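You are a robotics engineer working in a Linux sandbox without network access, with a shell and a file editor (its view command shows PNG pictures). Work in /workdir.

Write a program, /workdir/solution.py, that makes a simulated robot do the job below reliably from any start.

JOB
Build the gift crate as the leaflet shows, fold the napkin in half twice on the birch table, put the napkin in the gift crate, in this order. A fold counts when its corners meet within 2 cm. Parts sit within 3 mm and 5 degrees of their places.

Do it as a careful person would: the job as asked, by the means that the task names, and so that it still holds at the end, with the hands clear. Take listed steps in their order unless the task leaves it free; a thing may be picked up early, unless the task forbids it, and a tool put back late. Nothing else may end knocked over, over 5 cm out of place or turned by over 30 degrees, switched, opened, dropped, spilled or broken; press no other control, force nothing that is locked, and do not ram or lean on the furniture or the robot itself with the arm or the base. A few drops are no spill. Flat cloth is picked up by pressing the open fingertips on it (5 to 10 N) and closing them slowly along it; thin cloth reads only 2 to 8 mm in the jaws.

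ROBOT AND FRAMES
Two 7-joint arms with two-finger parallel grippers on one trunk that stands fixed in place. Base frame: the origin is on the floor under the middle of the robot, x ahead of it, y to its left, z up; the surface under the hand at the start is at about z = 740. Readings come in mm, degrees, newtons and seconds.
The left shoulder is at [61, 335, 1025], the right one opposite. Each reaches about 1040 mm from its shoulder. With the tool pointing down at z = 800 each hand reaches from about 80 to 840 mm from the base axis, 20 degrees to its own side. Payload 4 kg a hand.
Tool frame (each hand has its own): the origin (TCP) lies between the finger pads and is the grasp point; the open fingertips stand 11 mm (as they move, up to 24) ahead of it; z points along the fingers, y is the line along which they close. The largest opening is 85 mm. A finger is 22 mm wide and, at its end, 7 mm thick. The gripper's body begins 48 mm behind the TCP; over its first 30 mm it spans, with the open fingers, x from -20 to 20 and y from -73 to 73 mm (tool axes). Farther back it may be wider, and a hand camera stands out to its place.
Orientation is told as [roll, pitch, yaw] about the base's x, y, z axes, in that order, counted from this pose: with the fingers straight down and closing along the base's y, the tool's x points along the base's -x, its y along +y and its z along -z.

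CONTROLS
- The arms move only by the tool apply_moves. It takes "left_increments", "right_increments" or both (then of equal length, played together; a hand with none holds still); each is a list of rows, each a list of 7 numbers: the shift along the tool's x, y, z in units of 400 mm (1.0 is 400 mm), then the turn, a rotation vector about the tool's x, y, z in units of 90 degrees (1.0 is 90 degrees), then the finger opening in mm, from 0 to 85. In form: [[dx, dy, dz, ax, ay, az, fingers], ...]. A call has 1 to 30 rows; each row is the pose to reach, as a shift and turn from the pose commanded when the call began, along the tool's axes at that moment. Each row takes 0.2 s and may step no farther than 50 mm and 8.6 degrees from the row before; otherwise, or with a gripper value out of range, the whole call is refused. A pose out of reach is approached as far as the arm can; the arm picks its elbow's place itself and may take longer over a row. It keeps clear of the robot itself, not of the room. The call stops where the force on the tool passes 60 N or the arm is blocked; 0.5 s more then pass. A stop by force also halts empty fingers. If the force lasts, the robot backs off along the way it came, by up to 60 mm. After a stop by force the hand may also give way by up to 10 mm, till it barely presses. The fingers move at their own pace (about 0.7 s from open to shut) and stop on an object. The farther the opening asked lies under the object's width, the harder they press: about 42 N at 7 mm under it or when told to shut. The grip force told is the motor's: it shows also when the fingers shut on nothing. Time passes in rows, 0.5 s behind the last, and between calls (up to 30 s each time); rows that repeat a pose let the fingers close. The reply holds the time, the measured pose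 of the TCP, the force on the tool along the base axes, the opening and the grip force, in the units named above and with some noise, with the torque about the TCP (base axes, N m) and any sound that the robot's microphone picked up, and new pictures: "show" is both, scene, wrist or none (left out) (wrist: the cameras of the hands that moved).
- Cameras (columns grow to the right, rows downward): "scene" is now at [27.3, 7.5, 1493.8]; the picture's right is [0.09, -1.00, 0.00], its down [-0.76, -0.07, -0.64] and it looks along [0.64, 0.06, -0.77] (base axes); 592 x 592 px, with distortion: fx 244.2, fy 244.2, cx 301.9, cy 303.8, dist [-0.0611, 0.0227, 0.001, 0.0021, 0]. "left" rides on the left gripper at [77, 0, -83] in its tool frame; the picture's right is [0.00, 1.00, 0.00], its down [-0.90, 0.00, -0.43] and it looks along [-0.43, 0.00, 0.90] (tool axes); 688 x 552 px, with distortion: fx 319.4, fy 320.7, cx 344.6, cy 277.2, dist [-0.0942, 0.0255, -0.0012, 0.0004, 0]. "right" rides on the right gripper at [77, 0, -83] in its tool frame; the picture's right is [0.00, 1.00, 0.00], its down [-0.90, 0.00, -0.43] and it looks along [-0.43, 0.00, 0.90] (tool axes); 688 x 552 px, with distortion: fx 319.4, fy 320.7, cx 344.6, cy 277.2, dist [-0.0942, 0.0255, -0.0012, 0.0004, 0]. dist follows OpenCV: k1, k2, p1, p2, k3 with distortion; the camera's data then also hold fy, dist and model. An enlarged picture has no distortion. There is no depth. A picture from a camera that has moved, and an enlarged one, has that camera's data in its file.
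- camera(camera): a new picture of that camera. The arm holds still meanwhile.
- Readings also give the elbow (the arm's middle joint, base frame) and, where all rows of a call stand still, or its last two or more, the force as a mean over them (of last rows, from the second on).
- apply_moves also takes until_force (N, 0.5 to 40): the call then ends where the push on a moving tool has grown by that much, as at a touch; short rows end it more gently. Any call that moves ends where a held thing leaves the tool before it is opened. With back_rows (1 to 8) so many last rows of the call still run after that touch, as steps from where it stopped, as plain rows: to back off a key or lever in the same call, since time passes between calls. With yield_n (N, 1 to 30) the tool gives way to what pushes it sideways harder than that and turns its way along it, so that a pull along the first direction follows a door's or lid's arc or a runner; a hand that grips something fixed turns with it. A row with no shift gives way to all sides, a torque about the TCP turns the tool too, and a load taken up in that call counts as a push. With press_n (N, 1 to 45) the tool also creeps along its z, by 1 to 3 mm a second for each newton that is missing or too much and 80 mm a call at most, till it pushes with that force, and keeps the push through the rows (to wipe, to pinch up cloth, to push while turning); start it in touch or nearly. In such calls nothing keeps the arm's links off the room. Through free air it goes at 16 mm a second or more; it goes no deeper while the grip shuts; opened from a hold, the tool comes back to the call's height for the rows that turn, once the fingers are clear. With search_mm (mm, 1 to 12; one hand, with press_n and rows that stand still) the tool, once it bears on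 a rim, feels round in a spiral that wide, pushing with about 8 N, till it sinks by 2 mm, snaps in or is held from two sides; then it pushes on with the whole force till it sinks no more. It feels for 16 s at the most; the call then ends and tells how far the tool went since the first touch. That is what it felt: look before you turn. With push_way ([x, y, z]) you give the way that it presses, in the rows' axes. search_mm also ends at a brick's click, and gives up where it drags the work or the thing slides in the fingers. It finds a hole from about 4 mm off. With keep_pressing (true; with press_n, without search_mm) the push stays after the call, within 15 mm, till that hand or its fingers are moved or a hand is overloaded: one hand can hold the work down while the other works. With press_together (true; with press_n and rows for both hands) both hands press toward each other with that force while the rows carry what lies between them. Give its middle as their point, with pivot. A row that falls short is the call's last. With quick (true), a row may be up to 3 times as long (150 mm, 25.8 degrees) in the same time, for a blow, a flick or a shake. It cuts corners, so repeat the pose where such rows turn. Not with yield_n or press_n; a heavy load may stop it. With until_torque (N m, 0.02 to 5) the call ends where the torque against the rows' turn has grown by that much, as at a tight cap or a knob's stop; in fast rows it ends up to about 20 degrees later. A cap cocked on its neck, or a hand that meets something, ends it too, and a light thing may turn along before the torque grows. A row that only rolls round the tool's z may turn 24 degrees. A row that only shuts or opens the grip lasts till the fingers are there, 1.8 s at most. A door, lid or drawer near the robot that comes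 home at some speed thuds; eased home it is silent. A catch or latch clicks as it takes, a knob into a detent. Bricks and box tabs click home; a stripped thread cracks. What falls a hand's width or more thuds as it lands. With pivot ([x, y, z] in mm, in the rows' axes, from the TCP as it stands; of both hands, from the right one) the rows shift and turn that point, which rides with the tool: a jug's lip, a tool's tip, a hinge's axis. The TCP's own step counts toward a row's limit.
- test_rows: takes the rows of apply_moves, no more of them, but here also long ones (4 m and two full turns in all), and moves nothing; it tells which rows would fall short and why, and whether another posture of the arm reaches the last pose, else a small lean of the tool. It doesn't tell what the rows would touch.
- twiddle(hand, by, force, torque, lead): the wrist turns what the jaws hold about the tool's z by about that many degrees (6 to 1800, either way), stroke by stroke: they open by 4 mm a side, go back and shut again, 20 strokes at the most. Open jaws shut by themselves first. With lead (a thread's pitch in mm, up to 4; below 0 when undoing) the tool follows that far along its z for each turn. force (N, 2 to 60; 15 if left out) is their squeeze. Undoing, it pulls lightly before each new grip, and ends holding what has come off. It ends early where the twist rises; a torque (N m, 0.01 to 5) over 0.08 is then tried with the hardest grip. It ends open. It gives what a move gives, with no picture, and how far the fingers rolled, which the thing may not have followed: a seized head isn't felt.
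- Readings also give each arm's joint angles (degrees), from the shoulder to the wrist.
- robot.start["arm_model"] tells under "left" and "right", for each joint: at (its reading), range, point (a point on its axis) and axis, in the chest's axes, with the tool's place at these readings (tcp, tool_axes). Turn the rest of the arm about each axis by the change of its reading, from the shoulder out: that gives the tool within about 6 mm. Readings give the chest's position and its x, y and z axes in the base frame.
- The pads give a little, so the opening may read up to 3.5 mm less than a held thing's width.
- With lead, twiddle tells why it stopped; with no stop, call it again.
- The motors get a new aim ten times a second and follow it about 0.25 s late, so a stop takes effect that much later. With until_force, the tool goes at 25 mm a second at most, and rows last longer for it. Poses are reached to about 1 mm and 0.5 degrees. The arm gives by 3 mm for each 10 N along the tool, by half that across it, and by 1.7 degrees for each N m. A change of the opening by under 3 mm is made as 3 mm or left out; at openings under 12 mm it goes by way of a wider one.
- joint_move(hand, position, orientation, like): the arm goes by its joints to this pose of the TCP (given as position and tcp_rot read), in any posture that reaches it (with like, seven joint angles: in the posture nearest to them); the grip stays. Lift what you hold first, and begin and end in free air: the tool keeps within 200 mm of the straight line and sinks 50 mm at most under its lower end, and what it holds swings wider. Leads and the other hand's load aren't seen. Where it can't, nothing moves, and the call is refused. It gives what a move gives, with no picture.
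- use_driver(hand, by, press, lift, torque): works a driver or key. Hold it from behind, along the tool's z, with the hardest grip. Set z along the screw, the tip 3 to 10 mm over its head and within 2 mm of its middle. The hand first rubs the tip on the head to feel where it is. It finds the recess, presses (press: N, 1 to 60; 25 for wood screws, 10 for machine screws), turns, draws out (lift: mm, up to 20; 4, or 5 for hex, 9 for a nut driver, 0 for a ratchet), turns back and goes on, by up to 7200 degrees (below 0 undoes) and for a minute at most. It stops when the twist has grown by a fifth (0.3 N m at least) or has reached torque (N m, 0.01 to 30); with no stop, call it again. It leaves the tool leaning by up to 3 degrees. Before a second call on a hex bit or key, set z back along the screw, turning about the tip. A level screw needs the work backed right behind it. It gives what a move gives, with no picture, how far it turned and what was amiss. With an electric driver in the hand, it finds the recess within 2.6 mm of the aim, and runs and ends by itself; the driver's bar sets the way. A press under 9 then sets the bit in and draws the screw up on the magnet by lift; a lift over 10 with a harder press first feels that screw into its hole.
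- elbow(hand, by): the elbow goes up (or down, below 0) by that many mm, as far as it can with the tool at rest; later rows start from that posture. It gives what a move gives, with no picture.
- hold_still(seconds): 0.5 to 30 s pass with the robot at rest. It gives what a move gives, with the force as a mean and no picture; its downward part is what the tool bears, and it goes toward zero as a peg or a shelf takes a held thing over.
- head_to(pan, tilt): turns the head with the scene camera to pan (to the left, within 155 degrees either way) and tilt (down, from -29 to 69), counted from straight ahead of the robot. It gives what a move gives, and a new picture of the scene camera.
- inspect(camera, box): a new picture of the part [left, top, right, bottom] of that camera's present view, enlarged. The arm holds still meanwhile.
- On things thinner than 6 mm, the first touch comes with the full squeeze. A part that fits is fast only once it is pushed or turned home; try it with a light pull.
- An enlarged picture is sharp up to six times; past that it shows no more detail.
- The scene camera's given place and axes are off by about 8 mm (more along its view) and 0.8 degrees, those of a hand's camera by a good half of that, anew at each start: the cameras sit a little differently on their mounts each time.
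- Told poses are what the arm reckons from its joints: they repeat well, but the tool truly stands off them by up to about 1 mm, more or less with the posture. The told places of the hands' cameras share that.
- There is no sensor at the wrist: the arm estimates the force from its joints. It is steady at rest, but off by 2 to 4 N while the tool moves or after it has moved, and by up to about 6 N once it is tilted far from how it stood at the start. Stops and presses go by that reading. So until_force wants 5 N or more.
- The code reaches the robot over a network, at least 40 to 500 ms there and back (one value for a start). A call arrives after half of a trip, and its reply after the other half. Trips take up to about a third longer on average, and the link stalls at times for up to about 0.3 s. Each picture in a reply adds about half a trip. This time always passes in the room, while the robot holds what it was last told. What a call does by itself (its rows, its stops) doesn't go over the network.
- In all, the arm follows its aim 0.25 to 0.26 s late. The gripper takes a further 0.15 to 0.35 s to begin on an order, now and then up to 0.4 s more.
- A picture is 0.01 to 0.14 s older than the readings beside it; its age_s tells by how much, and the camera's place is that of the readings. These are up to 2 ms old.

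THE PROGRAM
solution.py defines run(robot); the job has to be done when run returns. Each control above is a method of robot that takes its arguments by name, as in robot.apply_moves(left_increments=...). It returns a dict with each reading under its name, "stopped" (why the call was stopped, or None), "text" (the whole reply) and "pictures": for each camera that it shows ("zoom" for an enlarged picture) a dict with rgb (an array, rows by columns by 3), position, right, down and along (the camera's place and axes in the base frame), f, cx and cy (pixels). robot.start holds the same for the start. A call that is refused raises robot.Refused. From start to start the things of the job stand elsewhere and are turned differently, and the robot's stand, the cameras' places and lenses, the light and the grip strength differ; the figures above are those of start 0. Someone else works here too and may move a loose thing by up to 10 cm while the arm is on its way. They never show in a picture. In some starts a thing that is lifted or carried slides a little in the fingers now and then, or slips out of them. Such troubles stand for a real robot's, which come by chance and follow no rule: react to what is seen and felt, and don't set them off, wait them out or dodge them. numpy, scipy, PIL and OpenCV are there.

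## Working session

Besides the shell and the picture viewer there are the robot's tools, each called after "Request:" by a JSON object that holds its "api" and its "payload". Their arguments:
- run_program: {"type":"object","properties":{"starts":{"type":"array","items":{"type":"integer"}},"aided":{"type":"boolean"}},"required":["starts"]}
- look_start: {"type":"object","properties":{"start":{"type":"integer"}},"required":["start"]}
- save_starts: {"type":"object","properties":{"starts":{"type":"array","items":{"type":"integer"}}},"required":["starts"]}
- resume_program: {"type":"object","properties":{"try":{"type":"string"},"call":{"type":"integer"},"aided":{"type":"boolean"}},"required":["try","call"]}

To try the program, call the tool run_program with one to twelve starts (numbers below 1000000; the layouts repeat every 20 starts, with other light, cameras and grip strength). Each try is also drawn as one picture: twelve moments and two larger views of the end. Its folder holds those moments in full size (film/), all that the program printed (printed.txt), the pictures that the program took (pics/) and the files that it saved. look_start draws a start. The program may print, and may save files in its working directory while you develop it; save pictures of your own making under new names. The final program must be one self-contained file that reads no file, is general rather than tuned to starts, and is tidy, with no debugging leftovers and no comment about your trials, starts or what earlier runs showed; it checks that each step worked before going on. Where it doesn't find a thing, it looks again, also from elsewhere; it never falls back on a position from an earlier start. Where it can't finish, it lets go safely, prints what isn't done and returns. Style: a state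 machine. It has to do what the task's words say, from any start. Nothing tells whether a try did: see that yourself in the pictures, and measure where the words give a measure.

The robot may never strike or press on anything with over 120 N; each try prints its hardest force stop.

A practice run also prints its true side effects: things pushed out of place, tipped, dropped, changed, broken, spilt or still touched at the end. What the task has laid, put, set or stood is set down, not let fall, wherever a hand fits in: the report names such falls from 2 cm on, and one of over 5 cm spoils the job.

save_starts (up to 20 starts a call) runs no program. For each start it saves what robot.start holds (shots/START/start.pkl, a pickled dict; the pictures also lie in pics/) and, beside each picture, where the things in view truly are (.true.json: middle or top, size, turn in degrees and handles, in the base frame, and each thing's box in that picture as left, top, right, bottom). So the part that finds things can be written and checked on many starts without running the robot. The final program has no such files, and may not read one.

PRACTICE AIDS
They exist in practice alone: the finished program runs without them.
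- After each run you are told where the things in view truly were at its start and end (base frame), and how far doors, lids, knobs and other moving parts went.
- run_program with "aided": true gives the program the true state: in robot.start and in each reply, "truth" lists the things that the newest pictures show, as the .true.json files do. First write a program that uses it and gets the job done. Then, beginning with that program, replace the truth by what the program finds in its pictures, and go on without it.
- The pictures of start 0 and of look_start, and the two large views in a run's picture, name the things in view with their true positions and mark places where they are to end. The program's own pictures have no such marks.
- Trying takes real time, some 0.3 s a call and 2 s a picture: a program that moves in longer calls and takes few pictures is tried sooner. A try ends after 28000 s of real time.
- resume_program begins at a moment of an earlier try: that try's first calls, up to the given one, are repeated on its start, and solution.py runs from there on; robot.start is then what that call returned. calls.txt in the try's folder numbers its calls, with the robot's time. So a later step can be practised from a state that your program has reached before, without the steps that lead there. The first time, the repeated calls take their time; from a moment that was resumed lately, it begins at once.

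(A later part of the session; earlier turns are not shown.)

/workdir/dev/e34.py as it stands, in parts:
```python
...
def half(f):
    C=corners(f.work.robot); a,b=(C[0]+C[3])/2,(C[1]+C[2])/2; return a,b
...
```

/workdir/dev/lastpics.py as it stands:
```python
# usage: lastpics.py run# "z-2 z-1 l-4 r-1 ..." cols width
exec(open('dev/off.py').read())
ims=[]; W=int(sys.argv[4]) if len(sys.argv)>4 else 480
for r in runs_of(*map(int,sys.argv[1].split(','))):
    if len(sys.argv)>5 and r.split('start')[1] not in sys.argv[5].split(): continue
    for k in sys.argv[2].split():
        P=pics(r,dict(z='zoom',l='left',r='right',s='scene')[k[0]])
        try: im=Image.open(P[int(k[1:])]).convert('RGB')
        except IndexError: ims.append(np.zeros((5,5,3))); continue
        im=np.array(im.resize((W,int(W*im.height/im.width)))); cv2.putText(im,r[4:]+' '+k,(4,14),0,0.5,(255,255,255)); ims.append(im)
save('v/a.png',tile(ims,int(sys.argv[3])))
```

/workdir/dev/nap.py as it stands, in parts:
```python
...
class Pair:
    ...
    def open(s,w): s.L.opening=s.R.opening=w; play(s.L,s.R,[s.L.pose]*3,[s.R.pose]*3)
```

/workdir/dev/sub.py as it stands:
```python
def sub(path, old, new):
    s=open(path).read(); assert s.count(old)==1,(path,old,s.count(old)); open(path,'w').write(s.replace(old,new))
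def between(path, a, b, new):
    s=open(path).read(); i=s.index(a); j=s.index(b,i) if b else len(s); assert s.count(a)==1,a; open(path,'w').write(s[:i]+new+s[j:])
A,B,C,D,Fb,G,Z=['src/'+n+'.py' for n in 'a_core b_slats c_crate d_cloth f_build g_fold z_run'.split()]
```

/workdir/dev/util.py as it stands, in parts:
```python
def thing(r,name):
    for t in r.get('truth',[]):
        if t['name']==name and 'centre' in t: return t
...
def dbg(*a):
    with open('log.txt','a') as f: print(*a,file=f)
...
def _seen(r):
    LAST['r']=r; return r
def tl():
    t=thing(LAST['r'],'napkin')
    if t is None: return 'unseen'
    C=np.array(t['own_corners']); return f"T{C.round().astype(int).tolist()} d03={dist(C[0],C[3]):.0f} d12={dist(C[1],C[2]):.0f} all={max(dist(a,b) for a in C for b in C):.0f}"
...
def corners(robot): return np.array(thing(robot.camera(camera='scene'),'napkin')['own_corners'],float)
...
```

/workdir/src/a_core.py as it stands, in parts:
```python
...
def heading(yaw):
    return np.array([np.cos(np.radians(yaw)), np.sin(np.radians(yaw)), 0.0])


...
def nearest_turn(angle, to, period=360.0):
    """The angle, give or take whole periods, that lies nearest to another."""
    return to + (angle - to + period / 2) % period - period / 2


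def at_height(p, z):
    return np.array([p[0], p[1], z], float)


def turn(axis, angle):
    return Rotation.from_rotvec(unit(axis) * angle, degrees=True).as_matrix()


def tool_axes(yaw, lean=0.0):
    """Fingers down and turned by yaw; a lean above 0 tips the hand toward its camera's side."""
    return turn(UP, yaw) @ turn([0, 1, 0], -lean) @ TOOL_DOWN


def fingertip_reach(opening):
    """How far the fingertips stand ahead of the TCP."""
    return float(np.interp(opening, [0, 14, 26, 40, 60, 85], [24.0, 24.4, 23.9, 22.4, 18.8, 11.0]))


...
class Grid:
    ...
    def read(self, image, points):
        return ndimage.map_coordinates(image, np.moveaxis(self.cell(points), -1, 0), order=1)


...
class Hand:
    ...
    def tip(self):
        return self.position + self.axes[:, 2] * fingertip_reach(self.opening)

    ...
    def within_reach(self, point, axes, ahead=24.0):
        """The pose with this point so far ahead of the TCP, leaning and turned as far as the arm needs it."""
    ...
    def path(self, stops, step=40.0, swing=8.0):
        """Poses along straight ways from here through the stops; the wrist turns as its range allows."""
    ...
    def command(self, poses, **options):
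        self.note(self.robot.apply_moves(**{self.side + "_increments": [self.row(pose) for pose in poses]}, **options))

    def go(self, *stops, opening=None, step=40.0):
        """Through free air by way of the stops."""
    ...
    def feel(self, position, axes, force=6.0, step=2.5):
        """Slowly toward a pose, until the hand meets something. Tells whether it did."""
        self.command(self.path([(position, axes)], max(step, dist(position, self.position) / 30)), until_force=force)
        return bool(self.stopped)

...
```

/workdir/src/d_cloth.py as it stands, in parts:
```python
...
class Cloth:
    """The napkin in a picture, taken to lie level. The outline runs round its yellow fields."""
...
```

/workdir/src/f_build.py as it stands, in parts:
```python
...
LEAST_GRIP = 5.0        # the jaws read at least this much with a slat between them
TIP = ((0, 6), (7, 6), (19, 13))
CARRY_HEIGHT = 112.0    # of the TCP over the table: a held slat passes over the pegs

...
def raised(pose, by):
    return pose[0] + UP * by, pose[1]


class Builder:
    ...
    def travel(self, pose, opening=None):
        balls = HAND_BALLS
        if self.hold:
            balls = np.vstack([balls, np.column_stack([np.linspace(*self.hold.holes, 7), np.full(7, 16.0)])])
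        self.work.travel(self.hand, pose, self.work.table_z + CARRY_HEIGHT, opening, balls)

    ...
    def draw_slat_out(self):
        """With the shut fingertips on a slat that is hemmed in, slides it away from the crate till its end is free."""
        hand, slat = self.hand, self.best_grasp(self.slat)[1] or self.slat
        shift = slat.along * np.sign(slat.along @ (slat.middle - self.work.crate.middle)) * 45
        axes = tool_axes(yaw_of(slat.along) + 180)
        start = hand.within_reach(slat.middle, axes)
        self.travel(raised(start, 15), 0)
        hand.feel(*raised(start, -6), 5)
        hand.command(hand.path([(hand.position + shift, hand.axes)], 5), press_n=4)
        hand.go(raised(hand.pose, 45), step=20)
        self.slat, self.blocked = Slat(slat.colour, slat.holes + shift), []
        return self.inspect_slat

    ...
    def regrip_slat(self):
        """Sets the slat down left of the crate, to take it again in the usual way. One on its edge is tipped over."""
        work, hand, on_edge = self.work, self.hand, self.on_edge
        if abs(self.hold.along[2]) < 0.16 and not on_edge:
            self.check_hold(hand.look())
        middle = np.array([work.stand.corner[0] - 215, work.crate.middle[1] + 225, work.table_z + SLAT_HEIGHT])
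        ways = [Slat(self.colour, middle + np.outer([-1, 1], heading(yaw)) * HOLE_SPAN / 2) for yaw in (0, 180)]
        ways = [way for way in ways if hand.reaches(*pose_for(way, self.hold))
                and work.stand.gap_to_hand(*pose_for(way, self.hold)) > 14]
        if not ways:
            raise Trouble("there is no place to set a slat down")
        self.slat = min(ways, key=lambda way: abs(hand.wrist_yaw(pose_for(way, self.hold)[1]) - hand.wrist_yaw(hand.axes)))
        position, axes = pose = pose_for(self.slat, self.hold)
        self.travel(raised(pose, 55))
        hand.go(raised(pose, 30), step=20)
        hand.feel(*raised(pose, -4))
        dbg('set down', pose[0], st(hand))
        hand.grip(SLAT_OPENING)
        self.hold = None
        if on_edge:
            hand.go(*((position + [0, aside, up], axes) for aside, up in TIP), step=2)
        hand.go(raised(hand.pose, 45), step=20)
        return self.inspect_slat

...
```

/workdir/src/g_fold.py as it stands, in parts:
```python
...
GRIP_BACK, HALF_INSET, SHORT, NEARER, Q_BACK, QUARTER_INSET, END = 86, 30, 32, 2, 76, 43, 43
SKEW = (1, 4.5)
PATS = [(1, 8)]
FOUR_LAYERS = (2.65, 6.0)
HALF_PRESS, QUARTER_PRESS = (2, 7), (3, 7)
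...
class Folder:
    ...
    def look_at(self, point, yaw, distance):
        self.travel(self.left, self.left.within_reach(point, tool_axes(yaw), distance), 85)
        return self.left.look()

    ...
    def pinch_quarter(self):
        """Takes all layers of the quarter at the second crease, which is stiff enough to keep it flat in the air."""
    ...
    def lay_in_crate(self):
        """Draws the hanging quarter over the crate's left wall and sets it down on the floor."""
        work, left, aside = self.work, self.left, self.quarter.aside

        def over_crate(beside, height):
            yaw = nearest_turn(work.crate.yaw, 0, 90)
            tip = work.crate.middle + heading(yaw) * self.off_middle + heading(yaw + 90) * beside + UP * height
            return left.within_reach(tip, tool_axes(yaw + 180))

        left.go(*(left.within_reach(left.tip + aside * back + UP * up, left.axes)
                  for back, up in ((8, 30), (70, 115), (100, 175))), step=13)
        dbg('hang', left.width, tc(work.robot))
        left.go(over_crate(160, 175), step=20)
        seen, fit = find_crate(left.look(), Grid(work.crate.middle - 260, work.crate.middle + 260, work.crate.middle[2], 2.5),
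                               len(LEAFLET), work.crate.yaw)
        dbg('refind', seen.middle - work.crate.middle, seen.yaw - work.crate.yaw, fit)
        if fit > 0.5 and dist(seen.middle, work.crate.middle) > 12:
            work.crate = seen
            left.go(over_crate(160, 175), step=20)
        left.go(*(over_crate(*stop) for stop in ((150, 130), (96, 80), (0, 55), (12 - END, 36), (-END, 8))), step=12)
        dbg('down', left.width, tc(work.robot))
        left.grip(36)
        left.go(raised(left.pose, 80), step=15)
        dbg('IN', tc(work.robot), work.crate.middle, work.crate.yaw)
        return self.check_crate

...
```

```bash
cd /workdir && sed -i "s/t=re.search(r'tray \\\\\[(.\*?)\\\\\] (\\\\S+)',L)/t=re.search(r'\\\\ntray \\\\[(.*?)\\\\] (\\\\S+)',L)/" dev/mk && grep -n "t=re.search" dev/mk; bash dev/rs e62 124_start260 "TIPS=[((0,6),(7,6),(19,13)),((0,4),(7,4),(21,14)),((0,3),(8,3),(20,16)),((0,9),(7,9),(25,16))]"; tail -1 solution.py | cut -c1-300
```

```text
9:    e=re.search(r'edges (.*)',L); t=re.search(r'\ntray \[(.*?)\] (\S+)',L)
SAVED= [{'mountR': [-0.48, 0.99, 1.21, -0.11, -0.23, 0.11], 'castR': [0.08, -0.1], 'crate': ([453.0, -53.0, 751.0], -12.0), 'stand': ([628.3491589986261, -201.34494218417478, 740.0], -1.0), 'mount': None, 'cast': None, 'edges': None, 'tray': None}]
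```

Request:
{"api": "resume_program", "payload": {"try": "124_start260", "call": 155, "aided": true}}

```text
start 260: the program ran to its end; ended at 334 s after 66 calls; force stops 0; side effects: none; picture: runs/126_start260/film.png
truly, at the start (base frame, mm): gift crate middle [453.0, -53.0, 770.0], turned -102.0 degrees; purple slat middle [298.0, -368.0, 752.0], turned -90.0 degrees; purple slat middle [334.0, -370.0, 752.0], turned -90.0 degrees; orange slat middle [511.0, -368.0, 752.0], turned -90.0 degrees; orange slat middle [547.0, -370.0, 752.0], turned -90.0 degrees; purple slat middle [369.0, -372.0, 752.0], turned -90.0 degrees; purple slat middle [405.0, -368.0, 752.0], turned -90.0 degrees; orange slat middle [582.0, -372.0, 752.0], turned -90.0 degrees; orange slat middle [780.0, -375.0, 744.0], turned -71.0 degrees; purple slat middle [440.0, -370.0, 752.0], turned -90.0 degrees; purple slat middle [476.0, -372.0, 752.0], turned -90.0 degrees; napkin middle [671.0, 378.0, 759.0], its own corners [[613.0, 483.0, 745.0], [576.0, 305.0, 756.0], [726.0, 270.0, 745.0], [768.0, 446.0, 745.0]], 30% lying open; birch table top [548.0, 50.0, 740.0], turned -90.0 degrees; gift crate top [453.0, -53.0, 751.0], turned -102.0 degrees; slat board middle [458.0, -370.0, 744.0], turned -90.0 degrees; crate leaflet middle [725.0, 6.0, 873.0], turned -91.0 degrees
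truly, at the end (base frame, mm): gift crate middle [454.0, -53.0, 770.0], turned -102.0 degrees; purple slat middle [298.0, -368.0, 752.0], turned -90.0 degrees; purple slat middle [334.0, -370.0, 752.0], turned -90.0 degrees; orange slat middle [388.0, 185.0, 744.0], turned -180.0 degrees; orange slat middle [547.0, -370.0, 752.0], turned -90.0 degrees; purple slat middle [369.0, -372.0, 752.0], turned -90.0 degrees; purple slat middle [405.0, -368.0, 752.0], turned -90.0 degrees; orange slat middle [582.0, -372.0, 752.0], turned -90.0 degrees; purple slat middle [352.0, -32.0, 755.0], turned -102.0 degrees; purple slat middle [556.0, -75.0, 755.0], turned -102.0 degrees; napkin middle [671.0, 378.0, 759.0], its own corners [[613.0, 483.0, 745.0], [576.0, 305.0, 756.0], [726.0, 270.0, 745.0], [768.0, 446.0, 745.0]], 30% lying open; birch table top [548.0, 50.0, 740.0], turned -90.0 degrees; gift crate top [454.0, -53.0, 751.0], turned -102.0 degrees; napkin tray middle [672.0, 377.0, 748.0], turned -101.0 degrees; crate leaflet middle [725.0, 6.0, 873.0], turned -91.0 degrees
```

```bash
cd /workdir; cut -c1-170 runs/126_*/log.txt
```

```text
slat orange [310.06 178.37 751.5  517.94 185.63 751.5 ] cost 0.34 hold [-18.    0.   16.9] [1. 0. 0.] 26.0
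down [431.99 182.63 768.4 ] t=249.4 right p=[432.  183.4 768.3] rot=[-0.4, -0.1, -178.2] F=[-0.7, 0.3, -0.2] w=25.6 q=[52, 60, -5, 61, 4, 59, -55] stop=None
grip t=251.0 right p=[432.  183.4 768.3] rot=[-0.4, -0.1, -177.7] F=[-1.4, 0.2, 0.9] w=9.2 q=[52, 60, -5, 61, 4, 59, -54] stop=None
set down [431.35 172.   765.4 ] t=258.4 right p=[431.6 171.8 768.3] rot=[0.0, -0.1, -179.9] F=[0.3, 1.8, 0.7] w=8.8 q=[52, 59, -4, 64, 4, 58, -56] stop=stopped in row 15 
RESULT ((0, 6), (7, 6), (19, 13)) [414.0, 175.0, 747.0] 90 -179.0
slat orange [310.02 173.18 751.5  517.98 176.82 751.5 ] cost 0.345 hold [-18.    0.   16.9] [1. 0. 0.] 26.0
down [432.   175.31 768.4 ] t=269.3 right p=[431.7 175.6 768.6] rot=[0.3, 0.1, -178.9] F=[0.6, 1.7, 0.1] w=25.9 q=[52, 59, -4, 62, 4, 59, -55] stop=None
grip t=270.9 right p=[431.8 175.7 768.8] rot=[0.3, 0.1, -178.9] F=[0.6, 1.5, 0.5] w=9.2 q=[52, 59, -4, 62, 4, 59, -55] stop=None
set down [431.35 172.   765.4 ] t=277.9 right p=[431.2 171.8 769. ] rot=[0.0, 0.0, -179.9] F=[-1.9, 1.1, 2.3] w=8.8 q=[52, 58, -3, 64, 3, 58, -55] stop=stopped in row 14 
RESULT ((0, 4), (7, 4), (21, 14)) [413.0, 176.0, 747.0] 90 -179.0
slat orange [309.02 174.18 751.5  516.98 177.82 751.5 ] cost 0.345 hold [-18.    0.   16.9] [1. 0. 0.] 26.0
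down [431.   176.31 768.4 ] t=289.0 right p=[431.2 176.5 768.3] rot=[0.1, 0.2, -179.3] F=[-0.7, 1.3, 0.8] w=25.9 q=[53, 59, -3, 63, 3, 58, -55] stop=None
grip t=290.6 right p=[431.1 176.4 768.7] rot=[0.1, 0.2, -179.3] F=[-0.6, 1.3, 0.8] w=9.2 q=[53, 59, -3, 63, 3, 58, -55] stop=None
set down [431.35 172.   765.4 ] t=297.7 right p=[431.6 172.5 769. ] rot=[0.2, 0.1, 179.7] F=[-0.3, -0.2, 0.3] w=8.8 q=[52, 59, -2, 63, 2, 58, -55] stop=stopped in row 14 
RESULT ((0, 3), (8, 3), (20, 16)) [413.0, 175.0, 747.0] 90 -179.0
slat orange [309.02 173.18 751.5  516.98 176.82 751.5 ] cost 0.345 hold [-18.    0.   16.9] [1. 0. 0.] 26.0
down [431.   175.31 768.4 ] t=308.9 right p=[430.7 175.7 768.3] rot=[0.2, 0.0, -178.9] F=[-0.4, 0.8, 0.8] w=25.9 q=[53, 59, -2, 63, 2, 59, -54] stop=None
grip t=310.7 right p=[430.7 175.6 768.4] rot=[-0.3, -0.1, -178.9] F=[-0.3, 0.9, 0.8] w=9.2 q=[52, 59, -2, 63, 2, 58, -54] stop=None
set down [431.35 172.   765.4 ] t=318.0 right p=[430.8 172.6 768.3] rot=[0.3, 0.0, -179.9] F=[-0.5, -0.5, 0.8] w=8.8 q=[53, 59, -2, 63, 2, 58, -54] stop=stopped in row 14
RESULT ((0, 9), (7, 9), (25, 16)) [413.0, 184.0, 744.0] 0 -180.0
RESULT draw [388.0, 185.0, 744.0] 0 -180.0
```

```bash
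cd /workdir && python3 - <<'F'
exec(open('dev/sub.py').read())
sub(Fb,"for aside, up in TIP), step=2)","for aside, up in ((0, 9), (7, 9), (26, 16))), step=2)")
sub(Fb,"TIP = ((0, 6), (7, 6), (19, 13))\n","")
sub(Fb,"self.work.crate.middle)) * 45","self.work.crate.middle)) * 55")
F
cat dev/uv.py; bash dev/cs 122; bash dev/cs 113; cat dev/e60.py; cat dev/lib54.py | tail -60
```

```text
# usage: uv.py run# ; corners relative to c3 as (u out, v hem, z)
exec(open('dev/off.py').read())
import ast
for r in runs_of(*map(int,sys.argv[1].split(','))):
    if not os.path.exists(f'runs/{r}/log.txt'): continue
    out=[]; n=0
    for l in open(f'runs/{r}/log.txt'):
        key=l.split()[0] if l.strip() else ''
        if key=='VAR': out.append(l.strip().replace("'","")); continue
        if key in('TROUBLE','INTERRUPTED','int'): out.append('\n   '+l.strip()[:110]); continue
        m=re.search(r'T(\[\[.*?\]\])',l)
        if not m or key not in ('plough','patted','IN','END','dressed')+tuple(sys.argv[2:]): continue
        C=np.array(ast.literal_eval(m.group(1)),float); al=max(dist(a,b) for a in C for b in C)
        lab=key[:3]+(' '+l.split()[1] if key=='plough' else '')
        if al>250:
            d=[C[0]-C[3],C[1]-C[2]]; out.append(f"\n   {lab} half "+' '.join(f'{x[0]:.0f},{x[1]:.0f},{x[2]:.0f}' for x in d)); continue
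        yaw=tcrate(run_start(r)).yaw if C[:,2].min()>750.5 and C[:,1].mean()<150 else 0
        yaw=nearest_turn(yaw,0,90) if yaw else 0
        D=(C-C[3])@turn(UP,yaw); out.append(f"\n   {lab} "+' | '.join(f'{x[1]:.0f},{-x[0]:.0f},{x[2]:.0f}' for x in D[:3])+f'  ={al:.0f}')
    print(r[4:],''.join(out).replace('-0,','0,'))

232  {QUARTER_INSET: 43, Q_BACK: 76} [INTERRUPTED the arm fell short t=292.5 right p=[ 731.6 -472.6  977.9] ] [INTERRUPTED the arm fell short t=293.7 right p=[ 730.5 -472.5  984.4] ] [INTERRUPTED the arm fell short t=295.0 right p=[ 729.8 -472.2  989.6] ] [INTERRUPTED the arm fell short t=296.1 right p=[ 728.7 -472.1  994.4] ] [INTERRUPTED the arm fell short t=297.2 right p=[ 727.9 -472.   999.1] ] [INTERRUPTED the arm fell short t=298.3 right p=[ 726.6 -471.8 1003.4] ] [INTERRUPTED the arm fell short t=299.5 right p=[ 726.2 -471.7 1008.2] ] [INTERRUPTED the arm fell short t=300.6 right p=[ 724.9 -471.2 1012.9] ] [INTERRUPTED the arm fell short t=301.6 right p=[ 724.4 -471.1 1016.1] ] [TROUBLE recover keeps failing]
233  {QUARTER_INSET: 34, Q_BACK: 76}
    H3.2(3,0,1 -5,3,0)  F -1,0,1|7,0,3|-3,-4,17  p -1,0,1|7,1,2|-1,-1,7 =10
    Q4.0 -1,1,1|7,2,2|-1,-1,7  E -10,15,-2|4,4,1|-4,4,6 =18
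234  {QUARTER_INSET: 43, Q_BACK: 92} [INTERRUPTED stopped in row 5 (right hand): the held thing left the too] [TROUBLE choose_slat keeps failing]
235  {QUARTER_INSET: 43, Q_BACK: 76}
    H3.5(2,2,1 -2,5,0)  F 3,-2,1|7,5,1|-2,1,15  p 3,-3,0|7,5,0|-1,2,7 =11
    Q8.3 3,-2,0|7,5,0|-5,3,7  E 0,3,2|0,3,3|-18,6,6 =20
236  {QUARTER_INSET: 34, Q_BACK: 76} [TROUBLE the half is untidy]
237  {QUARTER_INSET: 43, Q_BACK: 92}
    H3.6(1,0,1 3,1,3)  F 2,0,1|-1,1,2|-18,2,20  p 2,0,1|-1,2,1|-12,1,5 =15
    Q4.4 2,0,1|-2,2,1|-18,3,5  E 1,1,1|-1,-4,2|-18,0,6 =20
238  {QUARTER_INSET: 43, Q_BACK: 76}
    H6.8(2,1,0 -3,2,0)
    H6.8(2,1,0 -6,2,0)
    H4.8(2,0,1 -6,2,0)  F 0,0,1|9,-1,4|-1,-3,13  p 0,0,1|9,0,2|-1,-1,5 =10
    Q8.4 -1,0,1|8,0,2|-3,-1,6  E -1,6,0|2,-2,3|-15,4,5 =18
239  {QUARTER_INSET: 34, Q_BACK: 76}
    H3.6(3,1,0 -5,4,0)  F 1,-1,1|10,3,2|1,-1,13  p 1,-2,0|9,4,1|2,0,6 =10
    Q4.4 1,-1,1|7,4,2|-5,1,6  E -2,10,1|-6,19,0|-14,20,2 =24
240  {QUARTER_INSET: 43, Q_BACK: 92} [INTERRUPTED the arm fell short t=279.4 right p=[ 747.  -382.2  976.4] ] [INTERRUPTED the arm fell short t=280.6 right p=[ 746.  -382.6  981.9] ] [INTERRUPTED the arm fell short t=282.0 right p=[ 745.5 -382.5  988.2] ] [INTERRUPTED the arm fell short t=283.4 right p=[ 744.2 -382.2  993.4] ] [INTERRUPTED the arm fell short t=284.6 right p=[ 743.  -382.5  998. ] ] [INTERRUPTED the arm fell short t=285.8 right p=[ 742.2 -382.5 1003.3] ] [INTERRUPTED the arm fell short t=286.9 right p=[ 741.3 -382.6 1007.6] ] [INTERRUPTED the arm fell short t=288.1 right p=[ 740.  -382.6 1011.9] ] [INTERRUPTED the arm fell short t=289.2 right p=[ 739.6 -381.6 1016.8] ] [TROUBLE recover keeps failing]
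241  {QUARTER_INSET: 43, Q_BACK: 76} [INTERRUPTED stopped in row 1 (right hand): the held thing left the too] [INTERRUPTED stopped in row 1 (right hand): the held thing left the too] [TROUBLE choose_slat keeps failing]
242  {QUARTER_INSET: 34, Q_BACK: 76}
    H4.5(1,7,1 -4,0,1)  F 3,2,1|12,2,2|1,0,14  p 3,1,1|11,2,2|1,2,6 =11
    Q3.8 3,1,1|9,2,2|0,2,7  E 0,4,1|8,-7,4|-3,-5,8 =13
243  {QUARTER_INSET: 43, Q_BACK: 92}
    H3.6(2,10,1 -8,4,0)  F 6,1,1|14,-17,14|2,-26,15  p 6,2,1|18,-15,5|1,-29,12 =33
    Q8.4 7,2,1|18,-16,4|-3,-28,12  E 1,10,0|1,-2,4|-15,-16,4 =30

220  {Q_BACK: 65} [INTERRUPTED stopped in row 1 (right hand): the held thing left the too] [INTERRUPTED the arm fell short t=348.2 right p=[ 746.6 -383.2  977.4] ] [INTERRUPTED the arm fell short t=349.5 right p=[ 744.9 -383.8  983.2] ] [INTERRUPTED the arm fell short t=350.9 right p=[ 743.8 -383.6  988.6] ] [INTERRUPTED the arm fell short t=352.2 right p=[ 742.3 -383.6  995.1] ] [INTERRUPTED the arm fell short t=353.5 right p=[ 741.4 -383.6  999.5] ] [INTERRUPTED the arm fell short t=354.7 right p=[ 741.1 -383.6 1003.5] ] [INTERRUPTED the arm fell short t=356.0 right p=[ 739.9 -383.5 1008.5] ] [INTERRUPTED the arm fell short t=357.3 right p=[ 738.8 -383.6 1012.6] ] [TROUBLE recover keeps failing]
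221  {Q_BACK: 48}
    H3.7(3,2,1 -5,1,0)  F 2,-3,0|8,8,0|-3,3,15  p 2,-3,0|8,9,0|-2,6,7 =13
    Q8.1 2,-2,0|6,10,0|-2,3,8
    Q3.7 1,-2,0|5,8,0|-2,-3,7  E -1,-11,1|4,-11,1|-6,-6,6 =12
222  {Q_BACK: 65}
    H4.3(-4,-9,-1 21,-8,0)  F -10,4,-1|9,-7,5|-7,9,5  p -10,4,-1|8,-9,5|-9,9,1 =25
    Q5.0 -10,4,-1|7,-7,5|-10,10,1  E -14,-9,-2|-30,-29,2|-15,-19,-1 =41
223  {Q_BACK: 48} [INTERRUPTED stopped in row 3 (right hand): the held thing left the too] [INTERRUPTED stopped in row 6 (right hand): the held thing left the too]
    H3.9(3,9,2 -7,6,0)  F 7,-1,2|9,9,2|-3,4,16  p 7,-1,1|8,10,0|-2,8,7 =14
    Q6.5 8,-1,1|7,11,0|-2,7,8
    Q3.9 7,0,1|5,11,0|1,0,7  E 7,-15,1|9,-10,1|2,0,5 =17
224  {Q_BACK: 65}
    H4.0(1,3,2 -2,3,0)  F 4,1,2|3,11,2|-8,9,15  p 5,1,1|3,12,0|-5,11,7 =15
    Q3.6 5,0,1|3,12,0|-4,3,8  E -2,-10,1|12,-2,0|5,3,8 =17
225  {Q_BACK: 48}
    H4.0(3,3,1 -5,-1,1)  F 4,-2,1|6,10,2|-9,5,14  p 4,-2,0|6,10,-1|-7,7,6 =15
    Q2.8 3,-2,0|4,10,-1|-7,2,7  E -25,-25,-2|-23,-16,-2|-22,-1,4 =36
226  {Q_BACK: 65} [INTERRUPTED stopped in row 9 (right hand): the held thing left the too] [int ['stopped in row 9 (right hand): the held thing left the tool; the] [int ['stopped in row 9 (right hand): the held thing left the tool; the] [TROUBLE stopped]
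227  {Q_BACK: 48}
    H3.5(7,2,1 -8,4,0)  F 1,-5,1|8,6,1|-4,-1,17  p 1,-4,0|7,7,0|-1,2,7 =13
    Q7.6 2,-5,0|6,7,0|-2,1,8
    Q5.7 1,-5,1|5,7,0|-2,-1,8  E -9,-15,0|-8,-18,4|-17,-12,6 =22
228  {Q_BACK: 65}
    H3.2(0,1,1 -3,1,0)  F 1,2,1|9,9,0|0,7,14  p 2,2,1|9,10,1|1,9,5 =13
    Q4.0 2,1,1|10,9,1|3,4,5  E -17,-20,0|-4,-13,0|-5,-9,3 =26
229  {Q_BACK: 48}
    H4.3(1,5,1 -5,2,0)  F 6,2,1|7,11,1|-3,6,15  p 6,1,1|6,11,1|-2,8,5 =13
    Q3.6 6,2,1|5,13,1|-4,11,5  E 2,-11,1|19,0,0|15,4,6 =20
230  {Q_BACK: 65}
    H4.5(3,6,2 -6,2,0)  F 4,0,1|5,8,1|-6,4,14  p 5,0,1|6,8,1|-3,5,6 =11
    Q6.8 4,-1,1|4,9,1|-4,-1,6
    Q6.8 4,-1,1|3,8,1|-4,-2,6
    Q11.2 5,-1,1|5,4,2|-1,-5,7
    Q10.8 4,0,1|4,5,2|-2,-6,7
    Q10.8 4,0,1|5,3,2|-2,-7,6
    Q4.0 5,0,1|5,1,2|2,-13,7  E -15,-20,-1|-17,-17,0|-22,-4,5 =25
231  {Q_BACK: 48}
    H4.7(7,-2,3 -4,-1,0)  F 1,-5,1|3,-3,4|-10,-8,13  p 2,-5,1|4,-3,2|-7,-7,7 =13
    Q9.9 1,-5,1|3,-3,2|-7,-9,8
    Q9.9 2,-4,1|4,-3,2|-2,-12,7
    Q9.9 2,-4,1|4,-3,2|-1,-12,7
    Q4.7 3,-4,1|6,-5,2|9,-26,8  E -7,-67,-12|-16,-67,-8|-42,-64,-7 =77
@resumed
def run(w,f,robot):
    w.built=10; T(f,robot,**V)
    f.hover(starts,opening)
    f.touch_down(starts,18)
    widths=[opening,*np.linspace(opening,12,int((opening-12)/3.2)+1),*[12]*3,*[0]*5]; rows={}
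    for h,e,l,s in zip(f.hands,edges,leans,starts):
        rows[h.side+'_increments']=R=[]
        for reached,h.opening in zip(widths,widths[1:]):
            p,a=pose_at(h,e,l,max(reached,12)); R.append(h.row((p+h.position-s[0],a)))
    r=robot.apply_moves(**rows,press_n=press)
    for h in f.hands: h.note(r)
    dbg('plough',[h.width for h in f.hands],[h.tip.round() for h in f.hands],r['stopped'],tc(robot))
    f.carry=Carry(*f.hands)
def transfer12(f,robot,qs=(28,118),leans=(28,28),inset=43,h=3,press=7,look=True,end=42):
    L=f.left; w=f.work
    C=corners(robot); cloth=f.survey(at_height(C.mean(0)+[75,-45,0],740),200,5); ahead,aside=cloth.ahead,cloth.aside
    corner=cloth.border(cloth.middle+ahead*45,aside); edges=[cloth.border(corner-aside*q,ahead,10) for q in qs]; off=(np.mean(edges,0)-cloth.middle)@aside
    plough2(f,robot,cloth,edges,leans,inset,h,press); c=f.carry
    if look: tipzoom(L); tipzoom(f.right)
    t=c.middle.copy()
    c.go(*((t-ahead*b+UP*u,) for b,u in ((8,30),(70,115),(100,190))),step=13)
    dbg('hang',L.width,tc(robot))
    if look: spy(robot,c.middle-UP*60,60)
    yaw=nearest_turn(w.crate.yaw,0,90); A,S=heading(yaw),heading(yaw+90)
    def over(k,hh): return (w.crate.middle+S*off+A*k+UP*hh,yaw+90)
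    c.go(over(-150,180),step=20); dbg('hang',L.width,tc(robot))
    c.go(*(over(*s) for s in ((-140,135),(-96,88),(0,62),(end-12,40),(end,14))),step=12); dbg('down',L.width,tc(robot))
    f.let_go(); f.park_right(); f.look_at(w.crate.middle,0,140); dbg('END',tl())
def transfer13(f,robot,a=55,inset=40,h=3,press=7,look=True,end=42,pats=True):
    global FOUR_LAYERS
    FOUR_LAYERS=(0.5,24); L=f.left; w=f.work
    C=corners(robot); cloth=f.survey(at_height(C.mean(0)+[75,-45,0],740),200,5); ahead,aside=cloth.ahead,cloth.aside
    corner=cloth.border(cloth.middle+aside*45,-ahead); edge=cloth.border(corner+ahead*a,aside,10)+aside*4; off=(edge-cloth.middle)@ahead
    if not f.shove_up(cloth,edge,aside,180,inset,h,press): return
    if look: tipzoom(L)
    t=L.tip; ax=L.axes
    L.go(*(L.within_reach(t-aside*b+UP*u,ax) for b,u in ((8,30),(70,115),(100,175))),step=13)
    dbg('hang',L.width,tc(robot))
    yaw=nearest_turn(w.crate.yaw,0,90); A,S=heading(yaw),heading(yaw+90)
    def over(k,hh): return L.within_reach(w.crate.middle-A*off+S*k+UP*hh,tool_axes(yaw))
    L.go(over(160,175),step=20); dbg('hang',L.width,tc(robot))
    if look: side(f,L.tip-UP*80,230,60); f.park_right()
    L.go(*(over(*s) for s in ((150,130),(96,80),(0,55),(12-end,36),(-end,8))),step=12); dbg('down',L.width,tc(robot))
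    L.grip(36); L.go(raised(L.pose,80),step=15); f.look_at(w.crate.middle,0,140); dbg('IN',tl())
    if pats:
        f.pat([w.crate.middle-S*60+A*k for k in (45,25,-35,-55)],yaw+90); f.look_at(w.crate.middle,0,140); dbg('END',tl())
def transfer14(f,robot,a=75,inset=43,h=3,press=7,look=True,end=42,yaw0=180):
    global FOUR_LAYERS
    FOUR_LAYERS=(0.5,24); L=f.left; w=f.work
    C=corners(robot); cloth=f.survey(at_height(C.mean(0)+[75,-45,0],740),200,5); ahead,aside=cloth.ahead,cloth.aside
    corner=cloth.border(cloth.middle-aside*45,-ahead); edge=cloth.border(corner+ahead*a,-aside,10); off=(edge-cloth.middle)@ahead
    if not f.shove_up(cloth,edge,-aside,yaw0,inset,h,press): return
    if look: tipzoom(L)
    t=L.tip; ax=L.axes
    L.go(*(L.within_reach(t+aside*b+UP*u,ax) for b,u in ((8,30),(70,115),(100,175))),step=13)
    dbg('hang',L.width,tc(robot))
    yaw=nearest_turn(w.crate.yaw,0,90); A,S=heading(yaw),heading(yaw+90)
    def over(k,hh): return L.within_reach(w.crate.middle+A*off+S*k+UP*hh,tool_axes(yaw+yaw0))
    L.go(over(160,175),step=20); dbg('hang',L.width,tc(robot))
    if look: side(f,L.tip-UP*80,230,60); f.park_right()
    L.go(*(over(*s) for s in ((150,130),(96,80),(0,55),(12-end,36),(-end,8))),step=12); dbg('down',L.width,tc(robot))
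    L.grip(36); L.go(raised(L.pose,80),step=15); f.look_at(w.crate.middle,0,140); dbg('END',tl())
```

```bash
cd /workdir && rm -f v/a.png; python3 dev/lastpics.py 122 "l-2 z-1" 4 400 "233 235 237 238 239 242"
```

```text
(no output)
```

View /workdir/v/a.png

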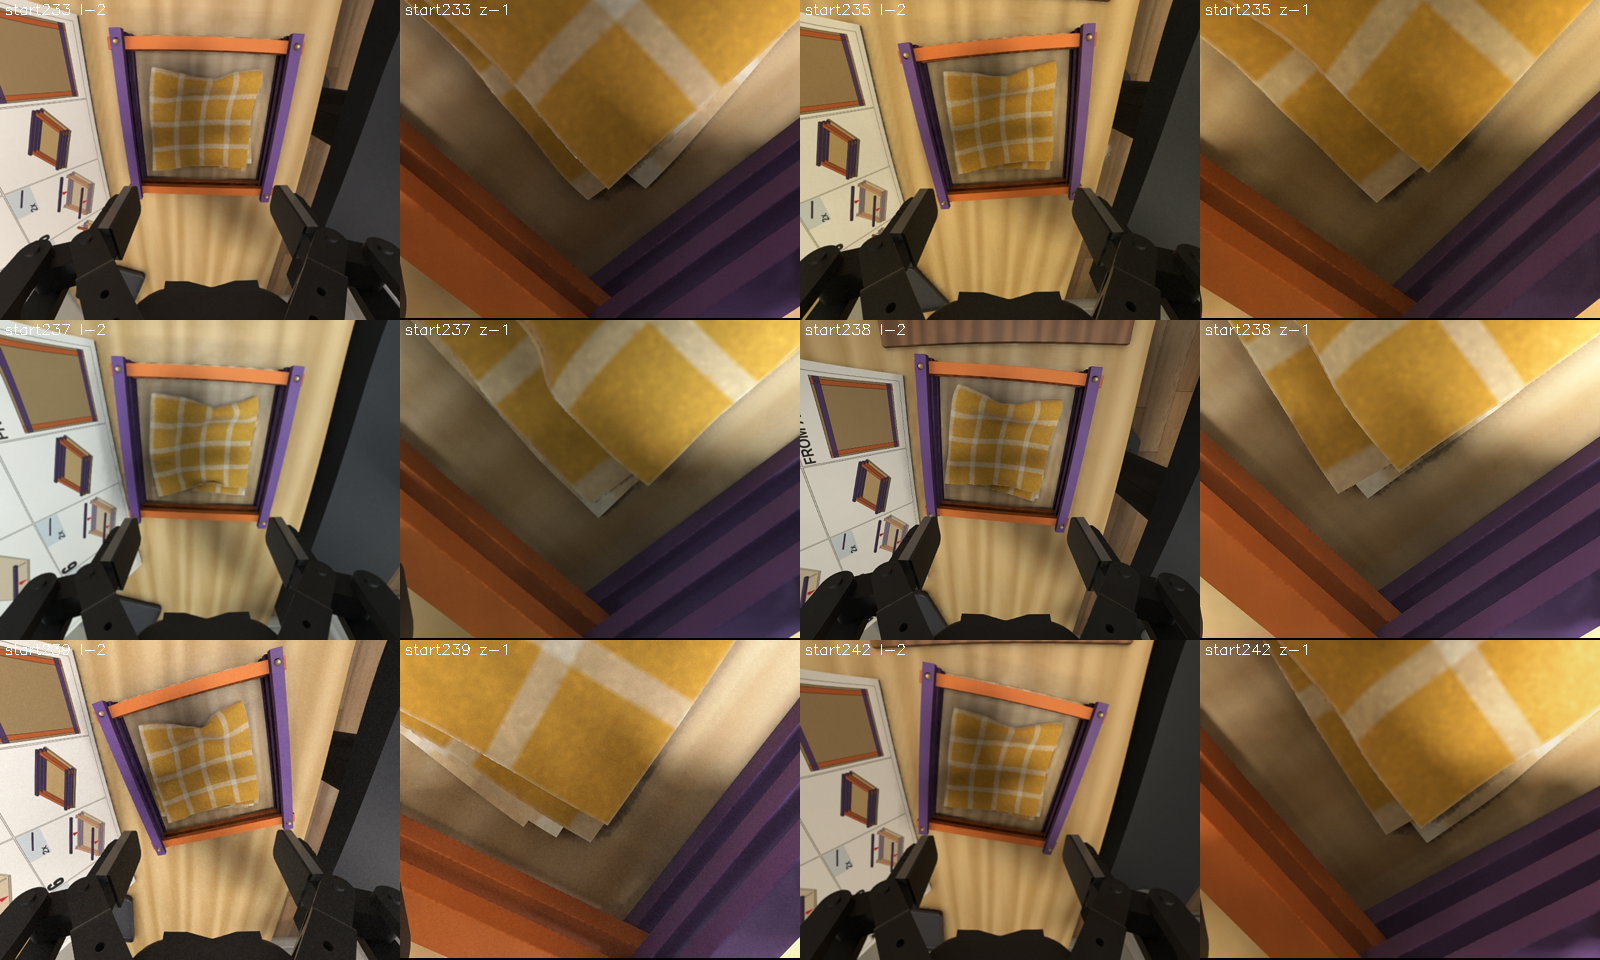

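```bash
cd /workdir && grep -l "dressed" dev/*.py runs/*/log.txt | tr '\n' ' '; grep -n -B14 "dressed" dev/lib5*.py | cut -c1-220 | head -60; bash dev/cs 114,115,116,117,118,119,120,121; cat dev/lib38.py | head -30
```

```text
dev/uv.py 
228  start228 
    Q2.8 4,1,1|11,9,1|4,4,6  E -19,-16,9|-5,-10,5|-8,-5,6 =27
228  start228 
    Q3.2 2,2,1|8,11,1|3,6,7  E -4,-24,1|-1,-26,2|-8,-25,2 =27
228  start228 
    Q3.2 3,2,1|8,8,1|-4,5,5  E -7,-98,3|-46,-123,1|-41,-108,2 =131
228  start228 
    Q3.2 1,3,1|7,13,1|1,6,5  E -18,-18,-9|-24,-27,-9|-29,-25,-7 =39
228  start228 
    Q[3.2, 3,2,1|10,6,1|-10,2,3  E 20,-2,1|21,3,1|-7,9,6 =30
228  start228 
    Q3.2 -4,-12,19|0,-3,30|-7,5,29  E -207,61,11|-220,48,11|-215,43,14 =225
228  start228 
    Q[4.4, 5,-2,0|13,3,0|8,-6,2  E 19,-5,0|25,-7,0|22,-18,3 =28
228  start228 
    Q7.6 2,2,1|9,10,1|-1,9,5  E 2,4,1|8,3,3|-7,9,7 =17
def layout(robot):
    c=thing(robot.start,'gift crate') or thing(robot.camera(camera='scene'),'gift crate')
    return min(LAYOUTS,key=lambda s:dist(LAYOUTS[s]['crate'][0][:2],c['centre'][:2]))
def quick(robot,fresh=True):
    w=Work(robot); w.built=0; L,R=w.left,w.right
    if fresh:
        L.rise(1060); L.go((np.array([400, 420, 1080.0]), tool_axes(40)))
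        R.rise(1060); R.take_posture(np.array([450, -380, 1060.0]), -90)
    w.layout=layout(robot) if fresh else int(LAY); S=LAYOUTS[w.layout]; w.crate=Crate(*S['crate']); w.stand=Stand(*S['stand']); f=Folder(w)
    f.near_edge,f.left_edge=S['edges']; f.tray=Tray(*S['tray']); crate_end=w.crate.pegs()[:,1].max()+20; f.lane=max(crate_end+215,min(f.left_edge-285,335))
    if fresh: L.take_posture(f.over_table(430,300,320),90)
    return w,f
def scratch(body,fresh=True):
    def run(robot):
        w,f=quick(robot,fresh)
        try: body(w,f,robot)
        except (Interrupted,Trouble) as e:
            dbg('int',e); [dbg('int',st(h),h.reply[h.side+'_elbow']) for h in f.hands]
            for h in f.hands: dbg('int',[l for l in h.reply['text'].split('\n') if 'row' in l])
            for h in f.hands: h.look()
    return run
def snatch2(f,at,turned,opening,height,to):
    left=f.left; robot=f.work.robot
    ahead, aside = heading(f.tray.yaw), heading(f.tray.yaw + 90)
    crest = f.tray.middle + ahead * at[0] + aside * at[1]
    axes = tool_axes(f.tray.yaw + turned)
    pose = left.within_reach(at_height(crest, f.work.table_z + height),axes)
    f.travel(left, raised(pose, 70), opening); left.go(pose, step=12); left.opening = 0.0
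    left.note(robot.apply_moves(left_increments=[[0.0] * 6 + [float(w)] for w in (*range(opening-8,15,-8), 0, 0, 0)]))
    dbg('snatch',at,left.width,left.tip.round(),tc(robot))
```

```bash
cd /workdir && grep -n -A12 "def resumed" dev/lib5*.py | cut -c1-200; cat > dev/lib55.py <<'F'
def stroke(f,start,shift,press=3,opening=0,yaw=90,base=None):
    L=f.left; pose=L.within_reach(start,tool_axes(yaw),fingertip_reach(opening))
    f.travel(L,raised(pose,70),opening); L.go(raised(pose,22),step=15); L.feel(*raised(pose,-6),5); z=L.tip[2]
    L.command([L.pose]*3+L.path([(L.position+shift,L.axes)],3)+[(L.position+shift,L.axes)]*2,press_n=press)
    z2=L.tip[2]; L.go(raised(L.pose,70),step=12); f.look_at(start,90,160); dbg('dressed',shift.round(),press,opening,round(z-start[2],1),round(z2-start[2],1),tl())
def to_crate(f,robot):
    C=corners(robot); f.half=Cloth.__new__(Cloth); f.half.aside=heading(90); f.left_end=at_height(C.mean(0)+[75,0,0],740)
    s=f.pinch_quarter()
    while s.__name__=='pinch_quarter': s=s()
    s()
F
cat > dev/e63.py <<'F'
@resumed
def run(w,f,robot):
    to_crate(f,robot); c=w.crate; yaw=nearest_turn(c.yaw,0,90); A,S=heading(yaw),heading(yaw+90)
    for (a,s),sh,kw in PLAN:
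        C=np.array(thing(_seen(robot.camera(camera='left')),'napkin')['own_corners'],float)
        stroke(f,at_height(C[2],751)+A*a+S*s,A*sh[0]+S*sh[1],yaw=yaw+90,**kw)
F
bash dev/rs e63 113_start228 "PLAN=[((75,-60),(0,12),dict(press=3,opening=60)),((25,-25),(0,10),dict(press=3)),((25,-25),(-10,0),dict(press=3)),((25,-25),(10,0),dict(press=6))]"
```

```text
dev/lib51.py:1:def resumed(body):
dev/lib51.py-2-    def run(robot):
dev/lib51.py-3-        w,f=restore(robot); f.fold_lane=max(w.crate.pegs()[:,1].max()+205,230)
dev/lib51.py-4-        try: body(w,f,robot)
dev/lib51.py-5-        except (Interrupted,Trouble) as e:
dev/lib51.py-6-            dbg('int',e); [dbg('int',st(h)) for h in f.hands]
dev/lib51.py-7-            for h in f.hands: dbg('int',[l for l in h.reply['text'].split('\n') if 'row' in l])
dev/lib51.py-8-    return run
```

Request:
{"api": "resume_program", "payload": {"try": "113_start228", "call": 501, "aided": true}}

```text
start 228: the program ran to its end; ended at 809 s after 60 calls; force stops 0; side effects: none; picture: runs/127_start228/film.png
truly, at the start (base frame, mm): gift crate middle [404.0, -46.0, 770.0], turned -92.0 degrees; purple slat middle [237.0, -272.0, 752.0], turned 94.0 degrees; purple slat middle [284.0, -320.0, 752.0], turned -90.0 degrees; orange slat middle [461.0, -318.0, 752.0], turned -90.0 degrees; orange slat middle [497.0, -320.0, 752.0], turned -90.0 degrees; purple slat middle [319.0, -322.0, 752.0], turned -90.0 degrees; purple slat middle [355.0, -318.0, 752.0], turned -90.0 degrees; orange slat middle [532.0, -322.0, 752.0], turned -90.0 degrees; orange slat middle [707.0, -320.0, 744.0], turned -62.0 degrees; purple slat middle [390.0, -320.0, 752.0], turned -90.0 degrees; purple slat middle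 [426.0, -322.0, 752.0], turned -90.0 degrees; napkin middle [657.0, 411.0, 759.0], its own corners [[565.0, 490.0, 745.0], [593.0, 310.0, 756.0], [746.0, 329.0, 745.0], [724.0, 509.0, 745.0]], 30% lying open; birch table top [498.0, 100.0, 740.0], turned -90.0 degrees; gift crate top [404.0, -46.0, 751.0], turned -92.0 degrees; crate leaflet middle [666.0, 60.0, 873.0], turned -91.0 degrees; slat board middle [408.0, -320.0, 744.0], turned -90.0 degrees
truly, at the end (base frame, mm): gift crate middle [405.0, -46.0, 770.0], turned -93.0 degrees; purple slat middle [301.0, -41.0, 791.0], turned 87.0 degrees; purple slat middle [508.0, -51.0, 791.0], turned -93.0 degrees; orange slat middle [410.0, 58.0, 764.0], turned 177.0 degrees; orange slat middle [401.0, -150.0, 764.0], turned 177.0 degrees; purple slat middle [509.0, -51.0, 773.0], turned -92.0 degrees; purple slat middle [301.0, -41.0, 773.0], turned -93.0 degrees; orange slat middle [409.0, 58.0, 782.0], turned 177.0 degrees; orange slat middle [400.0, -149.0, 782.0], turned 177.0 degrees; purple slat middle [509.0, -51.0, 755.0], turned -93.0 degrees; purple slat middle [300.0, -40.0, 755.0], turned -93.0 degrees; napkin middle [405.0, -27.0, 755.0], its own corners [[338.0, 64.0, 754.0], [342.0, 63.0, 755.0], [338.0, 48.0, 758.0], [343.0, 63.0, 753.0]], 25% lying open; birch table top [498.0, 100.0, 740.0], turned -90.0 degrees; gift crate top [405.0, -46.0, 751.0], turned -93.0 degrees; crate leaflet middle [666.0, 60.0, 873.0], turned -91.0 degrees; slat board middle [408.0, -320.0, 744.0], turned -90.0 degrees
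```

```bash
cd /workdir; python3 dev/uv.py 127; cut -c1-200 runs/127_*/log.txt | tail -8
```

```text
start228 
   plo 7.6 2,2,1 | 8,9,1 | -8,10,5  =17
   IN 1,5,1 | 1,0,2 | -16,3,5  =18
   dre 1,5,1 | 0,0,2 | -16,3,5  =17
   dre 1,5,1 | 0,0,3 | -16,4,5  =17
   dre 1,5,1 | 0,0,2 | -15,4,6  =17
   dre 1,5,1 | 0,1,2 | -15,4,5  =17
hang 7.6 T[[326, 448, 789], [321, 458, 792], [324, 473, 812], [331, 444, 786]] d03=7 d12=25 all=40
refind [-2.06  0.06  0.  ] -1.5 0.5555555555555556
down 7.6 T[[338, 41, 754], [343, 40, 756], [341, 24, 758], [343, 40, 753]] d03=5 d12=16 all=18
IN T[[338, 41, 754], [343, 41, 755], [339, 24, 758], [343, 40, 753]] d03=5 d12=18 all=18 [404. -46. 751.] -2.0
dressed [ 0. 12.  0.] 3 60 2.1 2.1 T[[338, 53, 754], [343, 52, 755], [339, 36, 758], [343, 52, 753]] d03=5 d12=17 all=17
dressed [ 0. 10.  0.] 3 0 2.4 2.4 T[[340, 64, 754], [345, 63, 756], [340, 47, 758], [345, 63, 753]] d03=5 d12=17 all=17
dressed [-10.   0.   0.] 3 0 2.3 2.5 T[[329, 63, 754], [334, 62, 755], [329, 47, 759], [334, 62, 753]] d03=5 d12=16 all=17
dressed [10. -0.  0.] 6 0 2.3 1.9 T[[338, 64, 754], [342, 63, 755], [338, 48, 758], [343, 63, 753]] d03=5 d12=16 all=17
```

```bash
cd /workdir && python3 - <<'F'
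exec(open('dev/sub.py').read())
sub(G,"def over_crate(beside, height):","def over_crate(beside, height, roll=0):")
sub(G,"return left.within_reach(tip, tool_axes(yaw + 180))","return left.within_reach(tip, turn(heading(yaw), -roll) @ tool_axes(yaw + 180))")
sub(G,"for stop in ((150, 130), (96, 80), (0, 55), (12 - END, 36), (-END, 8))), step=12)","for stop in LAY), step=12)")
sub(G,"SKEW = (1, 4.5)\n","SKEW = (1, 4.5)\nLAY = ((150, 130), (96, 80), (0, 55), (-31, 36), (-43, 8))\n")
F
cat > dev/e64.py <<'F'
@resumed
def run(w,f,robot):
    globals().update(V); dbg('VAR',V); to_crate(f,robot); f.look_at(w.crate.middle,90,160); dbg('END',tl())
F
bash dev/rs e64 113_start228 "V=dict(LAY=((110,170),(70,140),(38,105),(0,62),(-31,30),(-43,8)))"
```

```text
(no output)
```

Request:
{"api": "resume_program", "payload": {"try": "113_start228", "call": 501, "aided": true}}

```text
start 228: the program ran to its end; ended at 764 s after 30 calls; force stops 0; side effects: none; picture: runs/128_start228/film.png
truly, at the start (base frame, mm): gift crate middle [404.0, -46.0, 770.0], turned -92.0 degrees; purple slat middle [237.0, -272.0, 752.0], turned 94.0 degrees; purple slat middle [284.0, -320.0, 752.0], turned -90.0 degrees; orange slat middle [461.0, -318.0, 752.0], turned -90.0 degrees; orange slat middle [497.0, -320.0, 752.0], turned -90.0 degrees; purple slat middle [319.0, -322.0, 752.0], turned -90.0 degrees; purple slat middle [355.0, -318.0, 752.0], turned -90.0 degrees; orange slat middle [532.0, -322.0, 752.0], turned -90.0 degrees; orange slat middle [707.0, -320.0, 744.0], turned -62.0 degrees; purple slat middle [390.0, -320.0, 752.0], turned -90.0 degrees; purple slat middle [426.0, -322.0, 752.0], turned -90.0 degrees; napkin middle [657.0, 411.0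, 759.0], its own corners [[565.0, 490.0, 745.0], [593.0, 310.0, 756.0], [746.0, 329.0, 745.0], [724.0, 509.0, 745.0]], 30% lying open; birch table top [498.0, 100.0, 740.0], turned -90.0 degrees; gift crate top [404.0, -46.0, 751.0], turned -92.0 degrees; crate leaflet middle [666.0, 60.0, 873.0], turned -91.0 degrees; slat board middle [408.0, -320.0, 744.0], turned -90.0 degrees
truly, at the end (base frame, mm): gift crate middle [405.0, -46.0, 770.0], turned -93.0 degrees; purple slat middle [301.0, -41.0, 791.0], turned 87.0 degrees; purple slat middle [508.0, -51.0, 791.0], turned -93.0 degrees; orange slat middle [410.0, 58.0, 764.0], turned 177.0 degrees; orange slat middle [401.0, -150.0, 764.0], turned 177.0 degrees; purple slat middle [509.0, -50.0, 773.0], turned -92.0 degrees; purple slat middle [301.0, -41.0, 773.0], turned -93.0 degrees; orange slat middle [409.0, 59.0, 782.0], turned 177.0 degrees; orange slat middle [400.0, -149.0, 782.0], turned 177.0 degrees; purple slat middle [509.0, -51.0, 755.0], turned -93.0 degrees; purple slat middle [300.0, -40.0, 755.0], turned -93.0 degrees; napkin middle [405.0, -54.0, 756.0], its own corners [[335.0, 31.0, 753.0], [341.0, 37.0, 755.0], [339.0, 23.0, 758.0], [340.0, 31.0, 752.0]], 26% lying open; birch table top [498.0, 100.0, 740.0], turned -90.0 degrees; gift crate top [405.0, -46.0, 751.0], turned -93.0 degrees; crate leaflet middle [666.0, 60.0, 873.0], turned -91.0 degrees; slat board middle [408.0, -320.0, 744.0], turned -90.0 degrees
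```

```bash
cd /workdir && bash dev/rs e64 113_start228 "V=dict(LAY=((140,170,45),(70,135,45),(35,100,45),(0,62,35),(-31,30,15),(-43,8,0)))"
```

```text
(no output)
```

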